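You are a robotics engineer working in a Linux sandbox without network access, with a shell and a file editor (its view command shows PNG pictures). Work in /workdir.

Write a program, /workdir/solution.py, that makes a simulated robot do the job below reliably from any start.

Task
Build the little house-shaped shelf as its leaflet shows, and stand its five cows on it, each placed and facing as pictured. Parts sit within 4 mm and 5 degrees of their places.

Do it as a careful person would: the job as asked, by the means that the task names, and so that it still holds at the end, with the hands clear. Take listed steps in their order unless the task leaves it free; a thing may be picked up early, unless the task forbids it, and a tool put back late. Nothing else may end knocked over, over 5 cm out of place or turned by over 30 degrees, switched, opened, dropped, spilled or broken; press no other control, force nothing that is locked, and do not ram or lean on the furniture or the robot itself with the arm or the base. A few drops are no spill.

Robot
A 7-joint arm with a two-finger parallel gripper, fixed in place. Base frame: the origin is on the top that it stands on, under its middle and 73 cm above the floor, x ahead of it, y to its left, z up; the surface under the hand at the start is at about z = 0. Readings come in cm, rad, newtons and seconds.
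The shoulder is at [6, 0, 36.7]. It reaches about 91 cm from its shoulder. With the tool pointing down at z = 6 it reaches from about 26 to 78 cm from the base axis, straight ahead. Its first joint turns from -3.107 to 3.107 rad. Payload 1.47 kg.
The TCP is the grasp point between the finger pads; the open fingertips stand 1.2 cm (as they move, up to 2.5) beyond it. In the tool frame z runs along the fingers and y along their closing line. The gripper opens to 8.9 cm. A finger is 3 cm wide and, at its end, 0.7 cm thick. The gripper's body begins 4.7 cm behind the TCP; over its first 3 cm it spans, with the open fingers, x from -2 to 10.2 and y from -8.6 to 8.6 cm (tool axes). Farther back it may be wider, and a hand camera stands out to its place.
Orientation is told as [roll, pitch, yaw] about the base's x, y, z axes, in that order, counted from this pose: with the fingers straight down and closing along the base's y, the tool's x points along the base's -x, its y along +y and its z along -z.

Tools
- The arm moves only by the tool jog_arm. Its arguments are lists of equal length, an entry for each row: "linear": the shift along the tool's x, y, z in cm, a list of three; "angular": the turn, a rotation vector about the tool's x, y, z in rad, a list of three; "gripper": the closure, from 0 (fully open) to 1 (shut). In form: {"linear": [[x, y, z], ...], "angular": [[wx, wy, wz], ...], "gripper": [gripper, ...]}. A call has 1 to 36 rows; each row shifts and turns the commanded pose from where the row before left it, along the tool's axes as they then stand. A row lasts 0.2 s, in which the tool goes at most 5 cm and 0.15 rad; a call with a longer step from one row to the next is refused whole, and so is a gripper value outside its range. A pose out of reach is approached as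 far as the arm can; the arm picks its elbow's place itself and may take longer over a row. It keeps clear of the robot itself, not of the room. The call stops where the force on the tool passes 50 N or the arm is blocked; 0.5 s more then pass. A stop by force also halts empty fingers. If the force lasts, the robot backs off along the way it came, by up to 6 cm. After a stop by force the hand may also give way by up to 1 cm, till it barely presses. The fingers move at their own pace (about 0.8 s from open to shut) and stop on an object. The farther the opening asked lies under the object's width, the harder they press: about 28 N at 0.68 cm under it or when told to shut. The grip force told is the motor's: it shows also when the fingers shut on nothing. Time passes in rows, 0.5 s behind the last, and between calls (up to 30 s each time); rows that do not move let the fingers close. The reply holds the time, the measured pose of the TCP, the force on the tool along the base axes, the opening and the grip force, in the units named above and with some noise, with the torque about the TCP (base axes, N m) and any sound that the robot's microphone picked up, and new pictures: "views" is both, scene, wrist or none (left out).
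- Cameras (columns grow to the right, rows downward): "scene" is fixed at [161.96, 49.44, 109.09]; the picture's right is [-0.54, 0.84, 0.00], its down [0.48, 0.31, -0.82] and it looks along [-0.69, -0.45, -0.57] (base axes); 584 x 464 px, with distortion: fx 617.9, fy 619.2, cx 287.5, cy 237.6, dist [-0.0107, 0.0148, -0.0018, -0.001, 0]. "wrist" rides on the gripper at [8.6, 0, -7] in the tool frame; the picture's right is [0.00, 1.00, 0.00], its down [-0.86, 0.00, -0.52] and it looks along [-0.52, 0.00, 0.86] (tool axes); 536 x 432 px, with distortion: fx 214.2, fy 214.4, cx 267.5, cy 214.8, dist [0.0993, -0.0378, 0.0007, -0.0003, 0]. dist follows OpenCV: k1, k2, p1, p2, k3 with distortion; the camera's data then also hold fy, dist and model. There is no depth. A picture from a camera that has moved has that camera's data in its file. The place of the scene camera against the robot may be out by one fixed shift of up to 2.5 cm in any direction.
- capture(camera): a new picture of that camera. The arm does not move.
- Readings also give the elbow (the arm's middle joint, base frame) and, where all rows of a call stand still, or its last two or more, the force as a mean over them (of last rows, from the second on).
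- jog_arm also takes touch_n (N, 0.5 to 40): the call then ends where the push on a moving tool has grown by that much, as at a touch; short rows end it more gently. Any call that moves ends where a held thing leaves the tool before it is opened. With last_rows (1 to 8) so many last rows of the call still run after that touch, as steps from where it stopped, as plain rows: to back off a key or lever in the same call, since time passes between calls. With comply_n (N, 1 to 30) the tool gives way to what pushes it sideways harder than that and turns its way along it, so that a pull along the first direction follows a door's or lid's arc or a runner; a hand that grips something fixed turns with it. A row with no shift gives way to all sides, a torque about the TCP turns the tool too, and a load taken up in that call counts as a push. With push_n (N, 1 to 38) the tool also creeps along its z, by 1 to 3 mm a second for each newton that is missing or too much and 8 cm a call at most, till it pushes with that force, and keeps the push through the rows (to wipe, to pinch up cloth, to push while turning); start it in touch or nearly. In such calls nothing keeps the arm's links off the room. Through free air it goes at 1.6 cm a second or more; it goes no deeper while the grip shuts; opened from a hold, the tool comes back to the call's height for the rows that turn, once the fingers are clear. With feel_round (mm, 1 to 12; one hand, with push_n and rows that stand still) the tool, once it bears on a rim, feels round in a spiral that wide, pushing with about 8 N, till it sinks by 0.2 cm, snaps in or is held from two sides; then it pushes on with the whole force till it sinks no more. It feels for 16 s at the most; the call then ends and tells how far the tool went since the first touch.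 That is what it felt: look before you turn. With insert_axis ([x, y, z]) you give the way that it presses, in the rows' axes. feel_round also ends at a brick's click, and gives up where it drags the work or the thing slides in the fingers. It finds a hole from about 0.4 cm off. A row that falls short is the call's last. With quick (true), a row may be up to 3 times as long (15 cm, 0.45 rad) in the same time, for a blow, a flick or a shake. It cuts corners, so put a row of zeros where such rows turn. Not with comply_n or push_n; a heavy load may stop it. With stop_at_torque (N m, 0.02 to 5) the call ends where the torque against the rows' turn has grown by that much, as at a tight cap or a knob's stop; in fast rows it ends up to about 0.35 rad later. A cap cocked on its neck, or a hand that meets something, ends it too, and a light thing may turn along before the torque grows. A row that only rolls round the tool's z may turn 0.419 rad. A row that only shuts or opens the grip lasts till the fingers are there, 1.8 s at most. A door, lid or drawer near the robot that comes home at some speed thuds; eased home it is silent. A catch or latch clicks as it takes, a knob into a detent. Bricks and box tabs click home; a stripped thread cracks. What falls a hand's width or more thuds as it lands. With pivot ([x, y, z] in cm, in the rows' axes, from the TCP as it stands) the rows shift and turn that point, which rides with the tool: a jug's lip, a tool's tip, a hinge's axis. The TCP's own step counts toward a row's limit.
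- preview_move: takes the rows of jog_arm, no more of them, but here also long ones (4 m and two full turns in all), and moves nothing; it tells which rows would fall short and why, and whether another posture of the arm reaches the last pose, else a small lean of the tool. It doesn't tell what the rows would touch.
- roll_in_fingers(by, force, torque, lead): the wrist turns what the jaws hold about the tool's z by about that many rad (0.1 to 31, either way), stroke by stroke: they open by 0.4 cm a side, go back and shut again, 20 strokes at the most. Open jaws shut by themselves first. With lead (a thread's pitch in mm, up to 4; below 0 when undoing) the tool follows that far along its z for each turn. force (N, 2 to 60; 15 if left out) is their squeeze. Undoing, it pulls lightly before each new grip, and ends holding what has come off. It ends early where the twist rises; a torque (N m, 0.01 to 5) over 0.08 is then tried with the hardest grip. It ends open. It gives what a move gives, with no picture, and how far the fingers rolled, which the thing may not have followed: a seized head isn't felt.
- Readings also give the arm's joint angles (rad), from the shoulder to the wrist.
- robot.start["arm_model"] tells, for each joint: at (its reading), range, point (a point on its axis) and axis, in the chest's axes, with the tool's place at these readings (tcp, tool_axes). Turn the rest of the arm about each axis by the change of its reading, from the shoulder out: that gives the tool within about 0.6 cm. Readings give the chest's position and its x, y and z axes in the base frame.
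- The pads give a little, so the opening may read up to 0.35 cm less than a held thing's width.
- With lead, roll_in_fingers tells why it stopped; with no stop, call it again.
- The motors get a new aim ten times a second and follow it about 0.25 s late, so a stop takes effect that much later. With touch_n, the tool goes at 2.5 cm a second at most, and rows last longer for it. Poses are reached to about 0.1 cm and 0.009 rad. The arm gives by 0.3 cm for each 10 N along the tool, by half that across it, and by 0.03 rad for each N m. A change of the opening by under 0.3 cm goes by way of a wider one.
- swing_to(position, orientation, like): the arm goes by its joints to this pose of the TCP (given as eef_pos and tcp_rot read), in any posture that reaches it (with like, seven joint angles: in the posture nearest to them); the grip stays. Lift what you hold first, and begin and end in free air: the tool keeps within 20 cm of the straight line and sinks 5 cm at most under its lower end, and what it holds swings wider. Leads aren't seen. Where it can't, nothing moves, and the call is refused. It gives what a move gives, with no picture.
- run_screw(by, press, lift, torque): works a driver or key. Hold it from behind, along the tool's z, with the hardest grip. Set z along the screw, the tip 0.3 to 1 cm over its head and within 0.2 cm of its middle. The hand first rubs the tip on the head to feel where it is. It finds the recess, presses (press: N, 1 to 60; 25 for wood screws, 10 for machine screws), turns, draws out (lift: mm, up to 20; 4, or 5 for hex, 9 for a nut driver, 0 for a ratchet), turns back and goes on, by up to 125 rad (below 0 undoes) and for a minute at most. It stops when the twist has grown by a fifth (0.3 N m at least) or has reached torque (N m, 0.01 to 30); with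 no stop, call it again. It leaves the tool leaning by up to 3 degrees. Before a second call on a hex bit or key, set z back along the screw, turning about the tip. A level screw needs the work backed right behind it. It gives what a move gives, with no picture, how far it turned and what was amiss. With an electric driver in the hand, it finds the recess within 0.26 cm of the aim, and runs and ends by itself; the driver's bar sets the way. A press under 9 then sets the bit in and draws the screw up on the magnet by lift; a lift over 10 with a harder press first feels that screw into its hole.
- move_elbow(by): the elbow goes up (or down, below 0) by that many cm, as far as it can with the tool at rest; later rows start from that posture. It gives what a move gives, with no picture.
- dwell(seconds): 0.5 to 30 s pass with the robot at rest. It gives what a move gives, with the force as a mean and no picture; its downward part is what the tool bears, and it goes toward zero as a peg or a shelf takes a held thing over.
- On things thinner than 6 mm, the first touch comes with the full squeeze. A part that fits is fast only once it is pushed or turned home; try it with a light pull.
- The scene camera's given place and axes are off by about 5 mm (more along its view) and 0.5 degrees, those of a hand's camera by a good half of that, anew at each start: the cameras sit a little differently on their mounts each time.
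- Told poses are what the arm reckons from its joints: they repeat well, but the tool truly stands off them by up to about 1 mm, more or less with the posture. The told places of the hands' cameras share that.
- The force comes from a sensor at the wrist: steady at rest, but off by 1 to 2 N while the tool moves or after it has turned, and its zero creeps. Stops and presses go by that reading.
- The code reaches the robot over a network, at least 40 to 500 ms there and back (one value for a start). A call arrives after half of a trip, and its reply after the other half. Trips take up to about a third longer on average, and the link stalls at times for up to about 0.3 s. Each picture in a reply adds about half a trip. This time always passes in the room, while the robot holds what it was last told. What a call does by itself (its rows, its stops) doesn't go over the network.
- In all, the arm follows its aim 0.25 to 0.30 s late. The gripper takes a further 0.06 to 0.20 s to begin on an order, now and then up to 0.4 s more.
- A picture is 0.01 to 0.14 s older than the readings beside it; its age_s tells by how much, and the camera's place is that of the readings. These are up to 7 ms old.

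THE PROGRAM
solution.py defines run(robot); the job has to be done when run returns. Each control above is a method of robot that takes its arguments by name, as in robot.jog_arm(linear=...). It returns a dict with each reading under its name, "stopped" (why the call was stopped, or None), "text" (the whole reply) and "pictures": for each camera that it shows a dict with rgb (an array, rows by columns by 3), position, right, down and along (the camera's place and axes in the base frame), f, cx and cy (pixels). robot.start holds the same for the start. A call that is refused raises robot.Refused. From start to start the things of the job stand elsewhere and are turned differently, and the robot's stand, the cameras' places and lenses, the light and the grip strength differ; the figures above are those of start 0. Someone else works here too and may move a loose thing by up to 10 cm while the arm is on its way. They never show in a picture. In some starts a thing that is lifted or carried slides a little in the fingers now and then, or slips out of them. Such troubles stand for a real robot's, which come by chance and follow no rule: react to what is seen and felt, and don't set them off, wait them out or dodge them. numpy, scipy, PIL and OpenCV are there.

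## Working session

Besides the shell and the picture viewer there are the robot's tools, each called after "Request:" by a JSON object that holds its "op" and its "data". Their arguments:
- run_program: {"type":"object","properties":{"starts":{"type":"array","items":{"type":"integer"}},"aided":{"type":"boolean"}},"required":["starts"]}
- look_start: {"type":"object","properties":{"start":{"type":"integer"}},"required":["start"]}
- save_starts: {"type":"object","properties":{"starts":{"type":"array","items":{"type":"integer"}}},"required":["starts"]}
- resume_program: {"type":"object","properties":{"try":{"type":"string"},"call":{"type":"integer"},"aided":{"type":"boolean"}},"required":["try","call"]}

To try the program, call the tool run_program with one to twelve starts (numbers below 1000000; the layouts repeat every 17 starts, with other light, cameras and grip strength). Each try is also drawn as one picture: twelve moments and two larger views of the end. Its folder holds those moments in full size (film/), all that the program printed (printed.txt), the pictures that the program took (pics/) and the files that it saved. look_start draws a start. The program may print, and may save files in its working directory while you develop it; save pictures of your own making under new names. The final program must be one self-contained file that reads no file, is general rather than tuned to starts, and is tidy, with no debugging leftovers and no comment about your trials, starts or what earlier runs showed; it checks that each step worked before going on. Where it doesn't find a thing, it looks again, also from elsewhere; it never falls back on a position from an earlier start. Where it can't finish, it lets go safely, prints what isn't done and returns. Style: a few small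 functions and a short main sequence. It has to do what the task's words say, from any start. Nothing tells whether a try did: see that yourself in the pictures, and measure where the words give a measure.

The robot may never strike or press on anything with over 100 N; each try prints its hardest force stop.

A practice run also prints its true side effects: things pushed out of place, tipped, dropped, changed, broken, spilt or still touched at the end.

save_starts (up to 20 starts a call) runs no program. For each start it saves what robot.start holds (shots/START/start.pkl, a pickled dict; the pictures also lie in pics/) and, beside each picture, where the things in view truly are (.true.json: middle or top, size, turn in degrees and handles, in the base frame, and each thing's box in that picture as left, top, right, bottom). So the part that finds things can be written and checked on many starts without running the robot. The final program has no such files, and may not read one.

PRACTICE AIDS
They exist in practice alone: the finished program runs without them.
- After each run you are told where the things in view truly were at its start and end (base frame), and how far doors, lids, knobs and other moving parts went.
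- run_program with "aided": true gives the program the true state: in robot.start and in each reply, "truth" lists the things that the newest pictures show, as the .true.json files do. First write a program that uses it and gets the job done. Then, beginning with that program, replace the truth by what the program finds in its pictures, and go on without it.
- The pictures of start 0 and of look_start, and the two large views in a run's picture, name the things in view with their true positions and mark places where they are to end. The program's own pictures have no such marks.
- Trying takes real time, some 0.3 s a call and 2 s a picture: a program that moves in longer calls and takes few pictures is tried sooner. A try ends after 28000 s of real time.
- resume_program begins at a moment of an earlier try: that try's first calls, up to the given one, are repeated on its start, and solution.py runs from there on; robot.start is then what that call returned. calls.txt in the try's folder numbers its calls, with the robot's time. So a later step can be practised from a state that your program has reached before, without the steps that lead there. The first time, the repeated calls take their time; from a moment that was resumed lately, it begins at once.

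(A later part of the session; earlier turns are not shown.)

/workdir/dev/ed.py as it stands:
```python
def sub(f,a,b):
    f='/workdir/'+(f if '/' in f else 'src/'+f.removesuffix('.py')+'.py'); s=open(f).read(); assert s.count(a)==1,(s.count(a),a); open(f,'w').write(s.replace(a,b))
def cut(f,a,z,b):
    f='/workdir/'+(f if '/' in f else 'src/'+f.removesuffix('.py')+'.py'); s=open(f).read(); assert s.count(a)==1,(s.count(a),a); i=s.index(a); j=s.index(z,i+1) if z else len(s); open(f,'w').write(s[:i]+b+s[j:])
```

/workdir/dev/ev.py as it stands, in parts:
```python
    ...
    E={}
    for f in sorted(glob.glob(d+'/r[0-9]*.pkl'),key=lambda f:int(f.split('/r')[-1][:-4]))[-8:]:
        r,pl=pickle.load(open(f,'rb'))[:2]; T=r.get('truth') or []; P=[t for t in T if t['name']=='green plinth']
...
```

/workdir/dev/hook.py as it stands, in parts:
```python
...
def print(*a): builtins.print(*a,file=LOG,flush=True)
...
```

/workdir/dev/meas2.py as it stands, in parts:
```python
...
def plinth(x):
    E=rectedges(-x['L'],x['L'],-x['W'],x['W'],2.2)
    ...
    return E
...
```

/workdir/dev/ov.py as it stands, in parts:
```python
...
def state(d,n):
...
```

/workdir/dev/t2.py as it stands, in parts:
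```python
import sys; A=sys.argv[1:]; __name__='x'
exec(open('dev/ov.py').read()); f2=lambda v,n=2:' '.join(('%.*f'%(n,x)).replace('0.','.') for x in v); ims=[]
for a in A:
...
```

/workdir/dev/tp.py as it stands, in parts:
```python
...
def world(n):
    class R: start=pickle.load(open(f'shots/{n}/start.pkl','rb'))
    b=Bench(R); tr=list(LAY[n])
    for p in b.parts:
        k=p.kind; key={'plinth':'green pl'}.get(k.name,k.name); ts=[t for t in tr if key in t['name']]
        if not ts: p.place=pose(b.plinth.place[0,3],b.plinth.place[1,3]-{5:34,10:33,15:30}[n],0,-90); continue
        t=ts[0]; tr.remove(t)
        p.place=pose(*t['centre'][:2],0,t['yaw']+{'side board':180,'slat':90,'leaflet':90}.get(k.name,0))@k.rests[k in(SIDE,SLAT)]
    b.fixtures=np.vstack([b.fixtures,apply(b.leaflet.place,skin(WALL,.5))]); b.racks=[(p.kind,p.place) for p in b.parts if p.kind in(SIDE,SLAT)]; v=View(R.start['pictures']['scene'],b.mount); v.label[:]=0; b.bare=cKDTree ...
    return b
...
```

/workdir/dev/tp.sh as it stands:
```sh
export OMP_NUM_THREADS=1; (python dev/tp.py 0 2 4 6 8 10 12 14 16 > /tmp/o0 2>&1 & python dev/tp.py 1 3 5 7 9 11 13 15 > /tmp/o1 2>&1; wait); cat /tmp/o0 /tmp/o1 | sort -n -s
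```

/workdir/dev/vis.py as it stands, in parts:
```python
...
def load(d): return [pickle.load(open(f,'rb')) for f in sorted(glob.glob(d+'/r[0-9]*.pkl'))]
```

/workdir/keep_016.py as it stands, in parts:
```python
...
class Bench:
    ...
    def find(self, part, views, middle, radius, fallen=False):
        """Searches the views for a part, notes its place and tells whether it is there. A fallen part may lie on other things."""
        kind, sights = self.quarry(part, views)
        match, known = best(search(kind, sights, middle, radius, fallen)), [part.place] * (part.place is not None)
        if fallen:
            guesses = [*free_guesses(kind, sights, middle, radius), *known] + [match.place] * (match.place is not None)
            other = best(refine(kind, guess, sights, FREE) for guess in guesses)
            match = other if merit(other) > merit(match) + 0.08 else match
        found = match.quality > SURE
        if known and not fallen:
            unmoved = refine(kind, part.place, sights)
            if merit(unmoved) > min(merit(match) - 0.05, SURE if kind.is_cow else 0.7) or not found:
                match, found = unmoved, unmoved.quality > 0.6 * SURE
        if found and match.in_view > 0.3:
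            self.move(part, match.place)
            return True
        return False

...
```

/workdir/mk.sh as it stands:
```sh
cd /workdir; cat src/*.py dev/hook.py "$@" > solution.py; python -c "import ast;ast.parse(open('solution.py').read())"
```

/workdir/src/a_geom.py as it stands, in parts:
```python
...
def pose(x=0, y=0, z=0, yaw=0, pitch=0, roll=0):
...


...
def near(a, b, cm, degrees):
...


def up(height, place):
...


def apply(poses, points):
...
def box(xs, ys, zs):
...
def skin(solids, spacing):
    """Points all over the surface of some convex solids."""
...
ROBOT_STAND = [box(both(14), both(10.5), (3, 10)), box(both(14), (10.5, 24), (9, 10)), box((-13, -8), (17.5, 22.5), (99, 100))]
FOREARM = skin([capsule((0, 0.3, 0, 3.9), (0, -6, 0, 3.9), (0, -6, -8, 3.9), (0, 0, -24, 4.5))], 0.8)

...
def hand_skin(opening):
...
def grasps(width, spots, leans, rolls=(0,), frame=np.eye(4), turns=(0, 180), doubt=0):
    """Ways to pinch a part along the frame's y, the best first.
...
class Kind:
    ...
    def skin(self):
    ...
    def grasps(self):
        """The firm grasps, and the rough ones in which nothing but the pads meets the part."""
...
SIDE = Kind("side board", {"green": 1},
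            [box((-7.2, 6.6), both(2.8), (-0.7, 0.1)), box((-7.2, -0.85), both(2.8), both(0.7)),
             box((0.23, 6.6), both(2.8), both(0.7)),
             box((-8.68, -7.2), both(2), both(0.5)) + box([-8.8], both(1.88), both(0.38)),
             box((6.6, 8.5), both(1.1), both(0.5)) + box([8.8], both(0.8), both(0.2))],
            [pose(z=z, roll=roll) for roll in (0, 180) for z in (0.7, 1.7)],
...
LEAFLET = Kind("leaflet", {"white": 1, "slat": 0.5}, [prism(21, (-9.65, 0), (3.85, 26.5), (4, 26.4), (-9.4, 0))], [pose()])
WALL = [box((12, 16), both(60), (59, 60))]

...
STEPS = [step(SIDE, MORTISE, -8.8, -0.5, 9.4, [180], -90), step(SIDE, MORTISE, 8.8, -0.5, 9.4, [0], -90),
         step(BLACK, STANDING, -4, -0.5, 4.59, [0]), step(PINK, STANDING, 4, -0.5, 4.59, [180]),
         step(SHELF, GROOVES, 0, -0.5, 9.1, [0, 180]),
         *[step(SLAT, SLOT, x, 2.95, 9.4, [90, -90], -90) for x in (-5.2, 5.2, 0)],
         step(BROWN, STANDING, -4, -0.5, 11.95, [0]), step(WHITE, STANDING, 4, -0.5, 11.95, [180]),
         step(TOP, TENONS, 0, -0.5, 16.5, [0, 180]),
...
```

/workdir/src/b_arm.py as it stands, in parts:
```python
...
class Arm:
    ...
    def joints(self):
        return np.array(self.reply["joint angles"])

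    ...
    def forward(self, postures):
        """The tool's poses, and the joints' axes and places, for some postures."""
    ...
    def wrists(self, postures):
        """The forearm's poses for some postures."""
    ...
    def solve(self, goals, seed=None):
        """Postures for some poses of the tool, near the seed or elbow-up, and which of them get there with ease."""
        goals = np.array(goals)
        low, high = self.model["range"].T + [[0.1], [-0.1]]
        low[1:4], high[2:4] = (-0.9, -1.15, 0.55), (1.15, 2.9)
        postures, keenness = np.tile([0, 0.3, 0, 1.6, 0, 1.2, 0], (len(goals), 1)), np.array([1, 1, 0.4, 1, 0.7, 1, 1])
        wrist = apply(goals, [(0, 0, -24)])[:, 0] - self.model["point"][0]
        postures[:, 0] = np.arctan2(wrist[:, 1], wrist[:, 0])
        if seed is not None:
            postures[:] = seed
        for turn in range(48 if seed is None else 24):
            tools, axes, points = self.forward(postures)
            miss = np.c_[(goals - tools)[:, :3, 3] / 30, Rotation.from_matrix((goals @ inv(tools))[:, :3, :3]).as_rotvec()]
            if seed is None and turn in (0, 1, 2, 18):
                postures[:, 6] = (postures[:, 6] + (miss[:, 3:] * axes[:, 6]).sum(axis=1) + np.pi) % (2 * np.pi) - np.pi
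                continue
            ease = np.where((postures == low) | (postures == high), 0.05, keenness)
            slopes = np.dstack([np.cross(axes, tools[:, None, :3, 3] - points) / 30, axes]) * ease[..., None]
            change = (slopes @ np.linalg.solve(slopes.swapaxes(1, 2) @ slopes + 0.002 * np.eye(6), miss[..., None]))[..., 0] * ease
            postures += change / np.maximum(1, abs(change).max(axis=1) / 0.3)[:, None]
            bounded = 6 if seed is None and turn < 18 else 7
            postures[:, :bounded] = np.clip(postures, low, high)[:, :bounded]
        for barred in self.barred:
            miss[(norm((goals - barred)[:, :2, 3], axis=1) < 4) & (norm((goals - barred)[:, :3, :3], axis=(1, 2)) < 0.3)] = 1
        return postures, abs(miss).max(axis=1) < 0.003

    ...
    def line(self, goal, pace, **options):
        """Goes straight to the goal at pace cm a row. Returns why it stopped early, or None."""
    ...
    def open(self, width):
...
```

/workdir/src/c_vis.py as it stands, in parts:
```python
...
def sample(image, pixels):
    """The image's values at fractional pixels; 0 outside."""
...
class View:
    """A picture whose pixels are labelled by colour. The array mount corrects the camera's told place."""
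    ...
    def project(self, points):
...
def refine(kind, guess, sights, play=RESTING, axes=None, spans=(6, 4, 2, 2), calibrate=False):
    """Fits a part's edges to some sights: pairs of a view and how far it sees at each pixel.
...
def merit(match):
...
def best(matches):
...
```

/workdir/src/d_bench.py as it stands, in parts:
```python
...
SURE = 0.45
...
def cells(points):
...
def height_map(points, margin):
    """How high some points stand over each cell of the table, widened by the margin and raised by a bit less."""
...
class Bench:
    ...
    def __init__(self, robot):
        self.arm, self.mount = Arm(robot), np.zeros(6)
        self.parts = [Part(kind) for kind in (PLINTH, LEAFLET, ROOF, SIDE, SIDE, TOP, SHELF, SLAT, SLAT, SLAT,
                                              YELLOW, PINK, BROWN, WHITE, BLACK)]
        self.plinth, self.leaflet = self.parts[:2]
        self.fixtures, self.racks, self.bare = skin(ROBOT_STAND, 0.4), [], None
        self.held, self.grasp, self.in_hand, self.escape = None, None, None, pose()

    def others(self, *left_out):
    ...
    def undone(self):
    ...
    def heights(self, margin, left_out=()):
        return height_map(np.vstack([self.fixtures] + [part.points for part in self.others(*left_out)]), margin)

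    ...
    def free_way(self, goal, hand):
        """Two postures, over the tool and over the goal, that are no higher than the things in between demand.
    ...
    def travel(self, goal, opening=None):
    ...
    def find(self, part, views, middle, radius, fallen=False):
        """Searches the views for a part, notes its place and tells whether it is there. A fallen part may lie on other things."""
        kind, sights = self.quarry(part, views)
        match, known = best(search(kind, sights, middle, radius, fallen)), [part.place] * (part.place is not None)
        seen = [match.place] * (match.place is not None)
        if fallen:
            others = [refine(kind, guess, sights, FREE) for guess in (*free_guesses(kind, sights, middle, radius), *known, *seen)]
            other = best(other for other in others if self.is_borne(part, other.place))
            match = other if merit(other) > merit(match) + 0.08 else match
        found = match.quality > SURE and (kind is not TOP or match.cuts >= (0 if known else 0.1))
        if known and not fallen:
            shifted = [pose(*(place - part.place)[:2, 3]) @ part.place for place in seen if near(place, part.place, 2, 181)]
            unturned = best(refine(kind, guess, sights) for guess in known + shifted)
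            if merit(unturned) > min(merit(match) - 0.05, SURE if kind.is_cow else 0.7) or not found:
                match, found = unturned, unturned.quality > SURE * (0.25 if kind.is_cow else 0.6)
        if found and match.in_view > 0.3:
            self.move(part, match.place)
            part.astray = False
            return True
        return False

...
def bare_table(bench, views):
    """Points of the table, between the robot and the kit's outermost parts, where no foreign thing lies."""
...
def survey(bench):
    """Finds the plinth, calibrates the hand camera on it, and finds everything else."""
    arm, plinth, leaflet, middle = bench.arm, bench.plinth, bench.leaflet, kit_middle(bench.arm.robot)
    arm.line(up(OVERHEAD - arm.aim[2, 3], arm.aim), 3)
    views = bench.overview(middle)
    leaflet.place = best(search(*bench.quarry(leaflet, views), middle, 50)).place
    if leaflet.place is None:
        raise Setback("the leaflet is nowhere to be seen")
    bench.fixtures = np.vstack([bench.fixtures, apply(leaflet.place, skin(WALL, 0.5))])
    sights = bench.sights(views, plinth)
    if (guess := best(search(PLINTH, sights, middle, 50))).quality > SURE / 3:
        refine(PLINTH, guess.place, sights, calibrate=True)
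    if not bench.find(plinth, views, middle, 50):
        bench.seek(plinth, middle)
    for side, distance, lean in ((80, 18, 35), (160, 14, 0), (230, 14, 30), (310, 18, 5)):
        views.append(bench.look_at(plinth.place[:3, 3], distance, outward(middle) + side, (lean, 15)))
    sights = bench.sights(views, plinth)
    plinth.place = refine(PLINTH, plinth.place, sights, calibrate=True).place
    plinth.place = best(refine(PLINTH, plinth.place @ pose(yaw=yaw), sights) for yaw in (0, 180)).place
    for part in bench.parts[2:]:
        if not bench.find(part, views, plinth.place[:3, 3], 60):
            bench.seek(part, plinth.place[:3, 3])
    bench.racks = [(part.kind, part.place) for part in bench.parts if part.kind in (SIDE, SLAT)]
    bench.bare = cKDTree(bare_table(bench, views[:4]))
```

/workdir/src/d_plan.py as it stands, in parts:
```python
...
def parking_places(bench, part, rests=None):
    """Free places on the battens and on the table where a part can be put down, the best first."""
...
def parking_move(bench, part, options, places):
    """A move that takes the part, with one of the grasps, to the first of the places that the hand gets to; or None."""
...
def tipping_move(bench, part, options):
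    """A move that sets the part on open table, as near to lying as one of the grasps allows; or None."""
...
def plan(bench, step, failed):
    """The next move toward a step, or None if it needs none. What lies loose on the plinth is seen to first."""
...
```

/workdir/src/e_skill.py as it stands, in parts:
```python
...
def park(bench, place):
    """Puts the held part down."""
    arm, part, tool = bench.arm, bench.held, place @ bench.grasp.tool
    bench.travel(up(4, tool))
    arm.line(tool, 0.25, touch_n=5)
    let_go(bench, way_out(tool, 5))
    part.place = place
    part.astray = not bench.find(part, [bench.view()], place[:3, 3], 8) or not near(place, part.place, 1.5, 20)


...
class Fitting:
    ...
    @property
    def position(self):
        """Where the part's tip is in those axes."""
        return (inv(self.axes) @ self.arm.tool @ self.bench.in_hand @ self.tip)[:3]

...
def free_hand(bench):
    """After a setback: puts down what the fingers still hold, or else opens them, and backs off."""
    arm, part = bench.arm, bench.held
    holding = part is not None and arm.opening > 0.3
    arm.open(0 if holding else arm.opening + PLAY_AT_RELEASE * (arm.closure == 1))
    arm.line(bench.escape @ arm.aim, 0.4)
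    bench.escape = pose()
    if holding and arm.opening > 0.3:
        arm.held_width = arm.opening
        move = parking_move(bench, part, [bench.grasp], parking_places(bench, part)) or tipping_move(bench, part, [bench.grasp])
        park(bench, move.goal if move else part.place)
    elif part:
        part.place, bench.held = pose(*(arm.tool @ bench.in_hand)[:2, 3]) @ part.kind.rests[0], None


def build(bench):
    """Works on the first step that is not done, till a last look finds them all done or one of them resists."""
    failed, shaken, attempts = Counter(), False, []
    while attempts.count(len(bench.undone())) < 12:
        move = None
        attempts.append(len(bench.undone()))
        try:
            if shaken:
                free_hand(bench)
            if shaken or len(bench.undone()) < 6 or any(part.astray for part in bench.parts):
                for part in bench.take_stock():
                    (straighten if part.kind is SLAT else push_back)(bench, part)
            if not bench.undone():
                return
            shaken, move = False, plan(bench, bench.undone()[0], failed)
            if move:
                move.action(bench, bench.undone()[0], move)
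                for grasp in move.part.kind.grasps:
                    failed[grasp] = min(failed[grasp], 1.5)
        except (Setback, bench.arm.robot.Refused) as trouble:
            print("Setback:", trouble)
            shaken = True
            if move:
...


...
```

```bash
cd /workdir; cat > dev/p.py <<'EOF'
from ed import *
sub('b_arm','low[1:4], high[2:4] = (-0.9, -1.15, 0.55), (1.15, 2.9)','low[1:4], high[[0, 2, 3]] = (-0.9, -1.15, 0.55), (1.8, 1.15, 2.9)')
sub('a_geom','WALL = [','BATTENS = box((-4.7, -4.3, -3.9, 3.9, 4.3, 4.7), np.arange(-4.5, 4.6, 0.3), [0])\nWALL = [')
sub('d_bench','self.fixtures, self.racks, self.bare = skin(ROBOT_STAND, 0.4), [], None','self.fixtures, self.racks, self.battens, self.bare = skin(ROBOT_STAND, 0.4), [], 0, None')
sub('d_bench','''        return height_map(np.vstack([self.fixtures] + [part.points for part in self.others(*left_out)]), margin)''',
'''        return np.maximum(self.battens, height_map(np.vstack([self.fixtures] + [part.points for part in self.others(*left_out)]), margin))''')
sub('d_bench','''    bench.bare = cKDTree(''','''    battens = np.vstack([apply(place, BATTENS) for kind, place in bench.racks if kind is SIDE])
    bench.battens = height_map(battens - (0, 0, 0.7), 0.4)
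    bench.bare = cKDTree(''')
sub('dev/tp.py','; v=View(','; b.battens=height_map(np.vstack([apply(pl,BATTENS) for k,pl in b.racks if k is SIDE])-(0,0,.7),.4); v=View(')
sub('d_bench','''            unturned = best(refine(kind, guess, sights) for guess in known + shifted)
            if merit(unturned) > min(merit(match) - 0.05, SURE if kind.is_cow else 0.7) or not found:
''','''            unmoved = refine(kind, part.place, sights)
            unturned = best([unmoved] + [refine(kind, guess, sights) for guess in shifted if unmoved.quality < 0.9])
            if merit(unturned) > min(merit(match) - 0.05, SURE if kind.is_cow else 0.7) or unmoved.quality >= 0.9 or not found:
''')
sub('e_skill','''    bench.travel(up(4, tool))
''','''    if not near(arm.aim, up(3, tool), 1, 5):
        bench.travel(up(4, tool))
''')
sub('e_skill','''        move = parking_move(bench, part, [bench.grasp], parking_places(bench, part)) or tipping_move(bench, part, [bench.grasp])
''','''        move = not near(arm.tool @ bench.in_hand, part.place, 4, 5) and (
            parking_move(bench, part, [bench.grasp], parking_places(bench, part)) or tipping_move(bench, part, [bench.grasp]))
''')
sub('e_skill','attempts.count(len(bench.undone())) < 12','attempts.count(len(bench.undone())) < 16')
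EOF
cd dev && python p.py && cd .. && cat > /tmp/t.py <<'EOF'
__name__='x'
exec(open('dev/ov.py').read())
b,r=state('runs/022_start96',603)
for p in b.parts:
    if p.home is not None: p.home=[s.homes[0] for s in STEPS if np.allclose(s.homes[0],p.home)][0]
b.fixtures=np.vstack([b.fixtures,apply(b.leaflet.place,skin(WALL,.5))])
part=b.parts[5]; part.place=pose(2.2,43.4,.5,-167); arm=b.arm
v=View(pickle.load(open('shots/11/start.pkl','rb'))['pictures']['scene'],b.mount); v.label[:]=0; b.bare=cKDTree(bare_table(b,[v]))
m=plan(b,b.undone()[0],Counter()); print(m.action,part.kind.grasps.index(m.grasp)); tool=up(3,part.place@m.grasp.tool); q=arm.solve([tool])[0][0]; print(q.round(2))
arm.aim=tool; arm.reply['joint angles']=q; b.held=part; b.in_hand=inv(m.grasp.tool)
print(b.free_way(up(5,b.plinth.place@m.goal@m.grasp.tool),hand_skin(5.6)).round(2))
EOF
python /tmp/t.py; sh dev/tp.sh | cut -c1-250
```

```text
<function mount at 0x7f7b83dd7f60> 0
[ 1.8   0.62  0.21  2.16 -1.13  0.97  2.72]
0 13 sid:3 sid:6 bla:4 pin:4 she:1 sla:0 sla:15P:0 sla:24P:0 bro:0P:5 whi:4 top:DRAGP:5 yel:13P:0 roo:0
1 9 sid:2 sid:0 bla:4 pin:4 she:1 sla:0 sla:0 sla:0 bro:19P:5 whi:2P:4 top:8 yel:0 roo:0
2 7 sid:2 sid:0 bla:0P:4 pin:4 she:1 sla:1 sla:15P:0 sla:1 bro:1P:5 whi:4 top:2 yel:0 roo:0
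3 8 sid:16P:0 sid:26P:0 bla:4 pin:145P:4 she:1 sla:0 sla:0 sla:0 bro:10P:5 whi:12P:4 top:8 yel:0 roo:0
4 10 sid:37P:3 sid:DRAGP:16P:0 bla:4 pin:4 she:1 sla:0 sla:0 sla:0 bro:5 whi:2P:4 top:8 yel:0 roo:0
5 8 sid:21P:3 sid:16P:0 bla:4 pin:4 she:1 sla:0 sla:0 sla:1 bro:5 whi:13P:4 top:2 yel:0 roo:0
6 7 sid:2 sid:0 bla:208P:4 pin:0P:4 she:1 sla:0 sla:0 sla:0 bro:roo0P:5 whi:4 top:8 yel:0 roo:0
7 11 sid:2 sid:0 bla:4 pin:4 she:1 sla:1 sla:15P:1 sla:14P:1 bro:roo0P:35P:5 whi:0P:4 top:0 yel:13P:0 roo:0
8 9 sid:3 sid:16P:0 bla:4 pin:4 she:1 sla:0 sla:15P:0 sla:14P:0 bro:1P:5 whi:4 top:5 yel:1 roo:0
9 10 sid:0 sid:0 bla:0P:4 pin:0P:4 she:1 sla:1 sla:24P:1 sla:23P:1 bro:0P:5 whi:4 top:0 yel:0 roo:3
10 6 sid:0 sid:16P:0 bla:0P:4 pin:4 she:1 sla:0 sla:0 sla:1 bro:5 whi:4 top:0 yel:0 roo:0
11 7 sid:1 sid:0 bla:4 pin:4 she:1 sla:1 sla:24P:1 sla:14P:1 bro:0P:5 whi:4 top:0 yel:0 roo:2
12 13 sid:16P:0 sid:DRAGP:16P:0 bla:4 pin:0P:4 she:1 sla:2 sla:0 sla:0 bro:5 whi:0P:4 top:68P:2 yel:4 roo:0
13 5 sid:0 sid:0 bla:4 pin:4 she:1 sla:0 sla:0 sla:1 bro:5 whi:4 top:2 yel:0 roo:1
14 7 sid:0 sid:3P:6 bla:0P:4 pin:4 she:1 sla:0 sla:1 sla:15P:1 bro:8 whi:0P:4 top:8 yel:0 roo:0
15 16 sid:0 sid:DRAGP:2P:0 bla:4 pin:DRAGP:4 she:1 sla:roo0P:3 sla:0 sla:2 bro:5 whi:0P:4 top:18P:0 yel:0 roo:0
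16 7 sid:16P:0 sid:16P:0 bla:4 pin:4 she:1 sla:0 sla:1 sla:15P:0 bro:5 whi:13P:4 top:8 yel:0 roo:0Traceback (most recent call last):
  File "/tmp/t.py", line 11, in <module>
    print(b.free_way(up(5,b.plinth.place@m.goal@m.grasp.tool),hand_skin(5.6)).round(2))
          ~~~~~~~~~~^^^^^^^^^^^^^^^^^^^^^^^^^^^^^^^^^^^^^^^^^^^^^^^^^^^^^^^^^
  File "<string>", line 745, in free_way
x.Setback: there is no free way for the hand
```

```bash
cd /workdir; cat >> /tmp/t.py <<'EOF'
EOF
sed -i '$ d' /tmp/t.py; cat >> /tmp/t.py <<'EOF'
lifts=np.array([pose(z=z) for z in range(40)])
rise,ok=arm.solve(lifts@arm.aim,arm.joints)
goal=up(5,b.plinth.place@m.goal@m.grasp.tool); fall=arm.solve(lifts @ goal, arm.solve([goal])[0][0])[0]
H=np.maximum(b.heights(.6),1.5); body=np.vstack([hand_skin(5.6),apply(b.in_hand,part.kind.skin[::9])])
for q in np.linspace(rise[25],fall[5],14):
    t=arm.forward(q[None])[0][0]; w=arm.wrists(q[None])[0]
    o=[]
    for pl,bd in((t,body),(w,FOREARM)):
        p=apply(pl,bd); bad=p[p[:,2]<=H[cells(p)]]; o.append((len(bad),bad.mean(0).round(1) if len(bad) else ''))
    print(q.round(2),o)
ims=[]
for d in ('runs/022_start87','runs/022_start96','runs/022_start92'):
    fs=sorted(glob.glob(d+'/r[0-9]*.pkl')); b0,_=state(d,fs[8][-7:-4]); pl=b0.parts[3].place; pl=pose(*pl[:2,3],1,np.degrees(np.arctan2(pl[1,0],pl[0,0])))
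    c=[]
    for f in fs[30:]:
        r=pickle.load(open(f,'rb'))[0]; p=r['pictures']['wrist']; w=pl[:3,3]-p['position']
        if w@p['along']/norm(w)>.8: c.append((norm(w),f))
    if not c: continue
    b,r=state(d,min(c)[1][-7:-4]); v=View(r['pictures']['wrist'],b.mount)
    g=np.mgrid[-8:8:.04,-8:8:.04]; im=sample(np.float32(r['pictures']['wrist']['rgb']),v.project(apply(pl,np.dstack([g[1],g[0],0*g[0]]))))[...,::-1].copy()
    for x in range(-7,8): cv2.line(im,(200+25*x,190),(200+25*x,210),(0,0,255)); cv2.putText(im,str(abs(x)),(196+25*x,225),0,.4,(255,255,255))
    ims.append(im)
cv2.imwrite('v/a.png',np.hstack(ims))
EOF
rm -f v/a.png; python /tmp/t.py
```

```text
<function mount at 0x7fbc09007f60> 0
[ 1.8   0.62  0.21  2.16 -1.13  0.97  2.72]
[ 1.8   0.03  0.27  2.17 -0.75  1.28  2.19] [(0, ''), (132, array([-8.8, 20.3, 62.1]))]
[ 1.69  0.06  0.25  2.12 -0.68  1.32  1.8 ] [(0, ''), (0, '')]
[ 1.59  0.1   0.23  2.07 -0.6   1.36  1.41] [(0, ''), (0, '')]
[ 1.48  0.14  0.21  2.02 -0.53  1.4   1.02] [(0, ''), (0, '')]
[ 1.38  0.17  0.19  1.97 -0.46  1.44  0.63] [(0, ''), (0, '')]
[ 1.27  0.21  0.17  1.92 -0.39  1.49  0.25] [(0, ''), (0, '')]
[ 1.17  0.24  0.15  1.87 -0.31  1.53 -0.14] [(0, ''), (0, '')]
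[ 1.06  0.28  0.13  1.83 -0.24  1.57 -0.53] [(0, ''), (0, '')]
[ 0.95  0.32  0.11  1.78 -0.17  1.61 -0.92] [(0, ''), (0, '')]
[ 0.85  0.35  0.1   1.73 -0.1   1.65 -1.31] [(0, ''), (0, '')]
[ 0.74  0.39  0.08  1.68 -0.02  1.69 -1.7 ] [(0, ''), (0, '')]
[ 0.64  0.42  0.06  1.63  0.05  1.74 -2.09] [(0, ''), (0, '')]
[ 0.53  0.46  0.04  1.58  0.12  1.78 -2.48] [(0, ''), (0, '')]
[ 0.43  0.5   0.02  1.53  0.19  1.82 -2.87] [(0, ''), (0, '')][ WARN:0@2.611] global loadsave.cpp:1063 imwrite_ Unsupported depth image for selected encoder is fallbacked to CV_8U.
```

View /workdir/v/a.png

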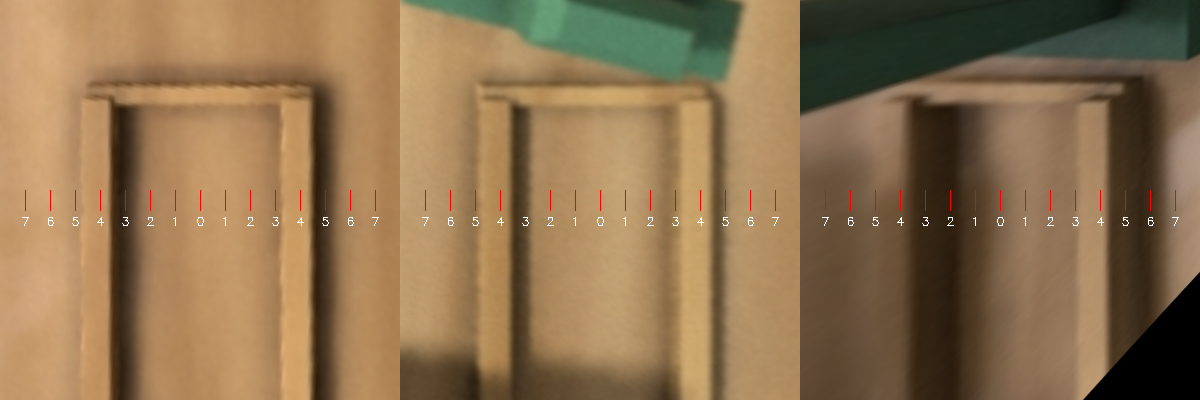

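```bash
cd /workdir; cat > dev/p.py <<'EOF'
from ed import *
sub('b_arm','low[1:4], high[[0, 2, 3]] = (-0.9, -1.15, 0.55), (1.8, 1.15, 2.9)','low[1:4], high[2:4] = (-0.9, -1.15, 0.55), (1.15, 2.9)')
sub('a_geom','BATTENS = box((-4.7, -4.3, -3.9, 3.9, 4.3, 4.7), np.arange(-4.5, 4.6, 0.3), [0])','BATTENS = box((-4.4, -4.1, 3.6, 3.9), np.arange(-4.5, 4.6, 0.3), [0])')
sub('a_geom','FOREARM = ','WRIST_BEARING_AT_POLE = 1.9\nFOREARM = ')
sub('b_arm','postures[:, 0] = np.arctan2(wrist[:, 1], wrist[:, 0])','postures[:, 0] = bearings = np.arctan2(wrist[:, 1], wrist[:, 0])')
sub('b_arm','return postures, abs(miss).max(axis=1) < 0.003','return postures, (abs(miss).max(axis=1) < 0.003) & (bearings < WRIST_BEARING_AT_POLE)')
EOF
cd dev && python p.py && cd .. && sed -i '/^ims=/,$ d' /tmp/t.py && python /tmp/t.py | head -8; python dev/tp.py 3 11 15; sh mk.sh
```

```text
<function mount at 0x7f6f82f8ff60> 5
[ 1.33  0.65  0.1   2.1   0.82  0.9  -2.63]
[ 1.3   0.1   0.08  2.07  0.67  1.37 -2.26] [(0, ''), (0, '')]
[ 1.24  0.07  0.08  2.12  0.52  1.28 -1.97] [(0, ''), (0, '')]
[ 1.17  0.03  0.08  2.17  0.37  1.2  -1.67] [(0, ''), (0, '')]
[ 1.11 -0.    0.08  2.22  0.22  1.11 -1.38] [(0, ''), (0, '')]
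[ 1.04 -0.04  0.08  2.27  0.08  1.02 -1.08] [(0, ''), (0, '')]
[ 0.98 -0.07  0.08  2.32 -0.07  0.94 -0.79] [(0, ''), (0, '')]
3 11 sid:16P:0 sid:26P:0 bla:4 pin:145P:4 she:1 sla:0 sla:0 sla:0 bro:10P:5 whi:12P:4 top:8 yel:0 roo:0
11 8 sid:1 sid:0 bla:4 pin:4 she:1 sla:1 sla:24P:1 sla:14P:1 bro:0P:5 whi:4 top:0 yel:0 roo:2
15 18 sid:0 sid:99P:2P:0 bla:4 pin:DRAGP:4 she:1 sla:roo0P:3 sla:0 sla:2 bro:5 whi:0P:4 top:18P:0 yel:0 roo:0
```

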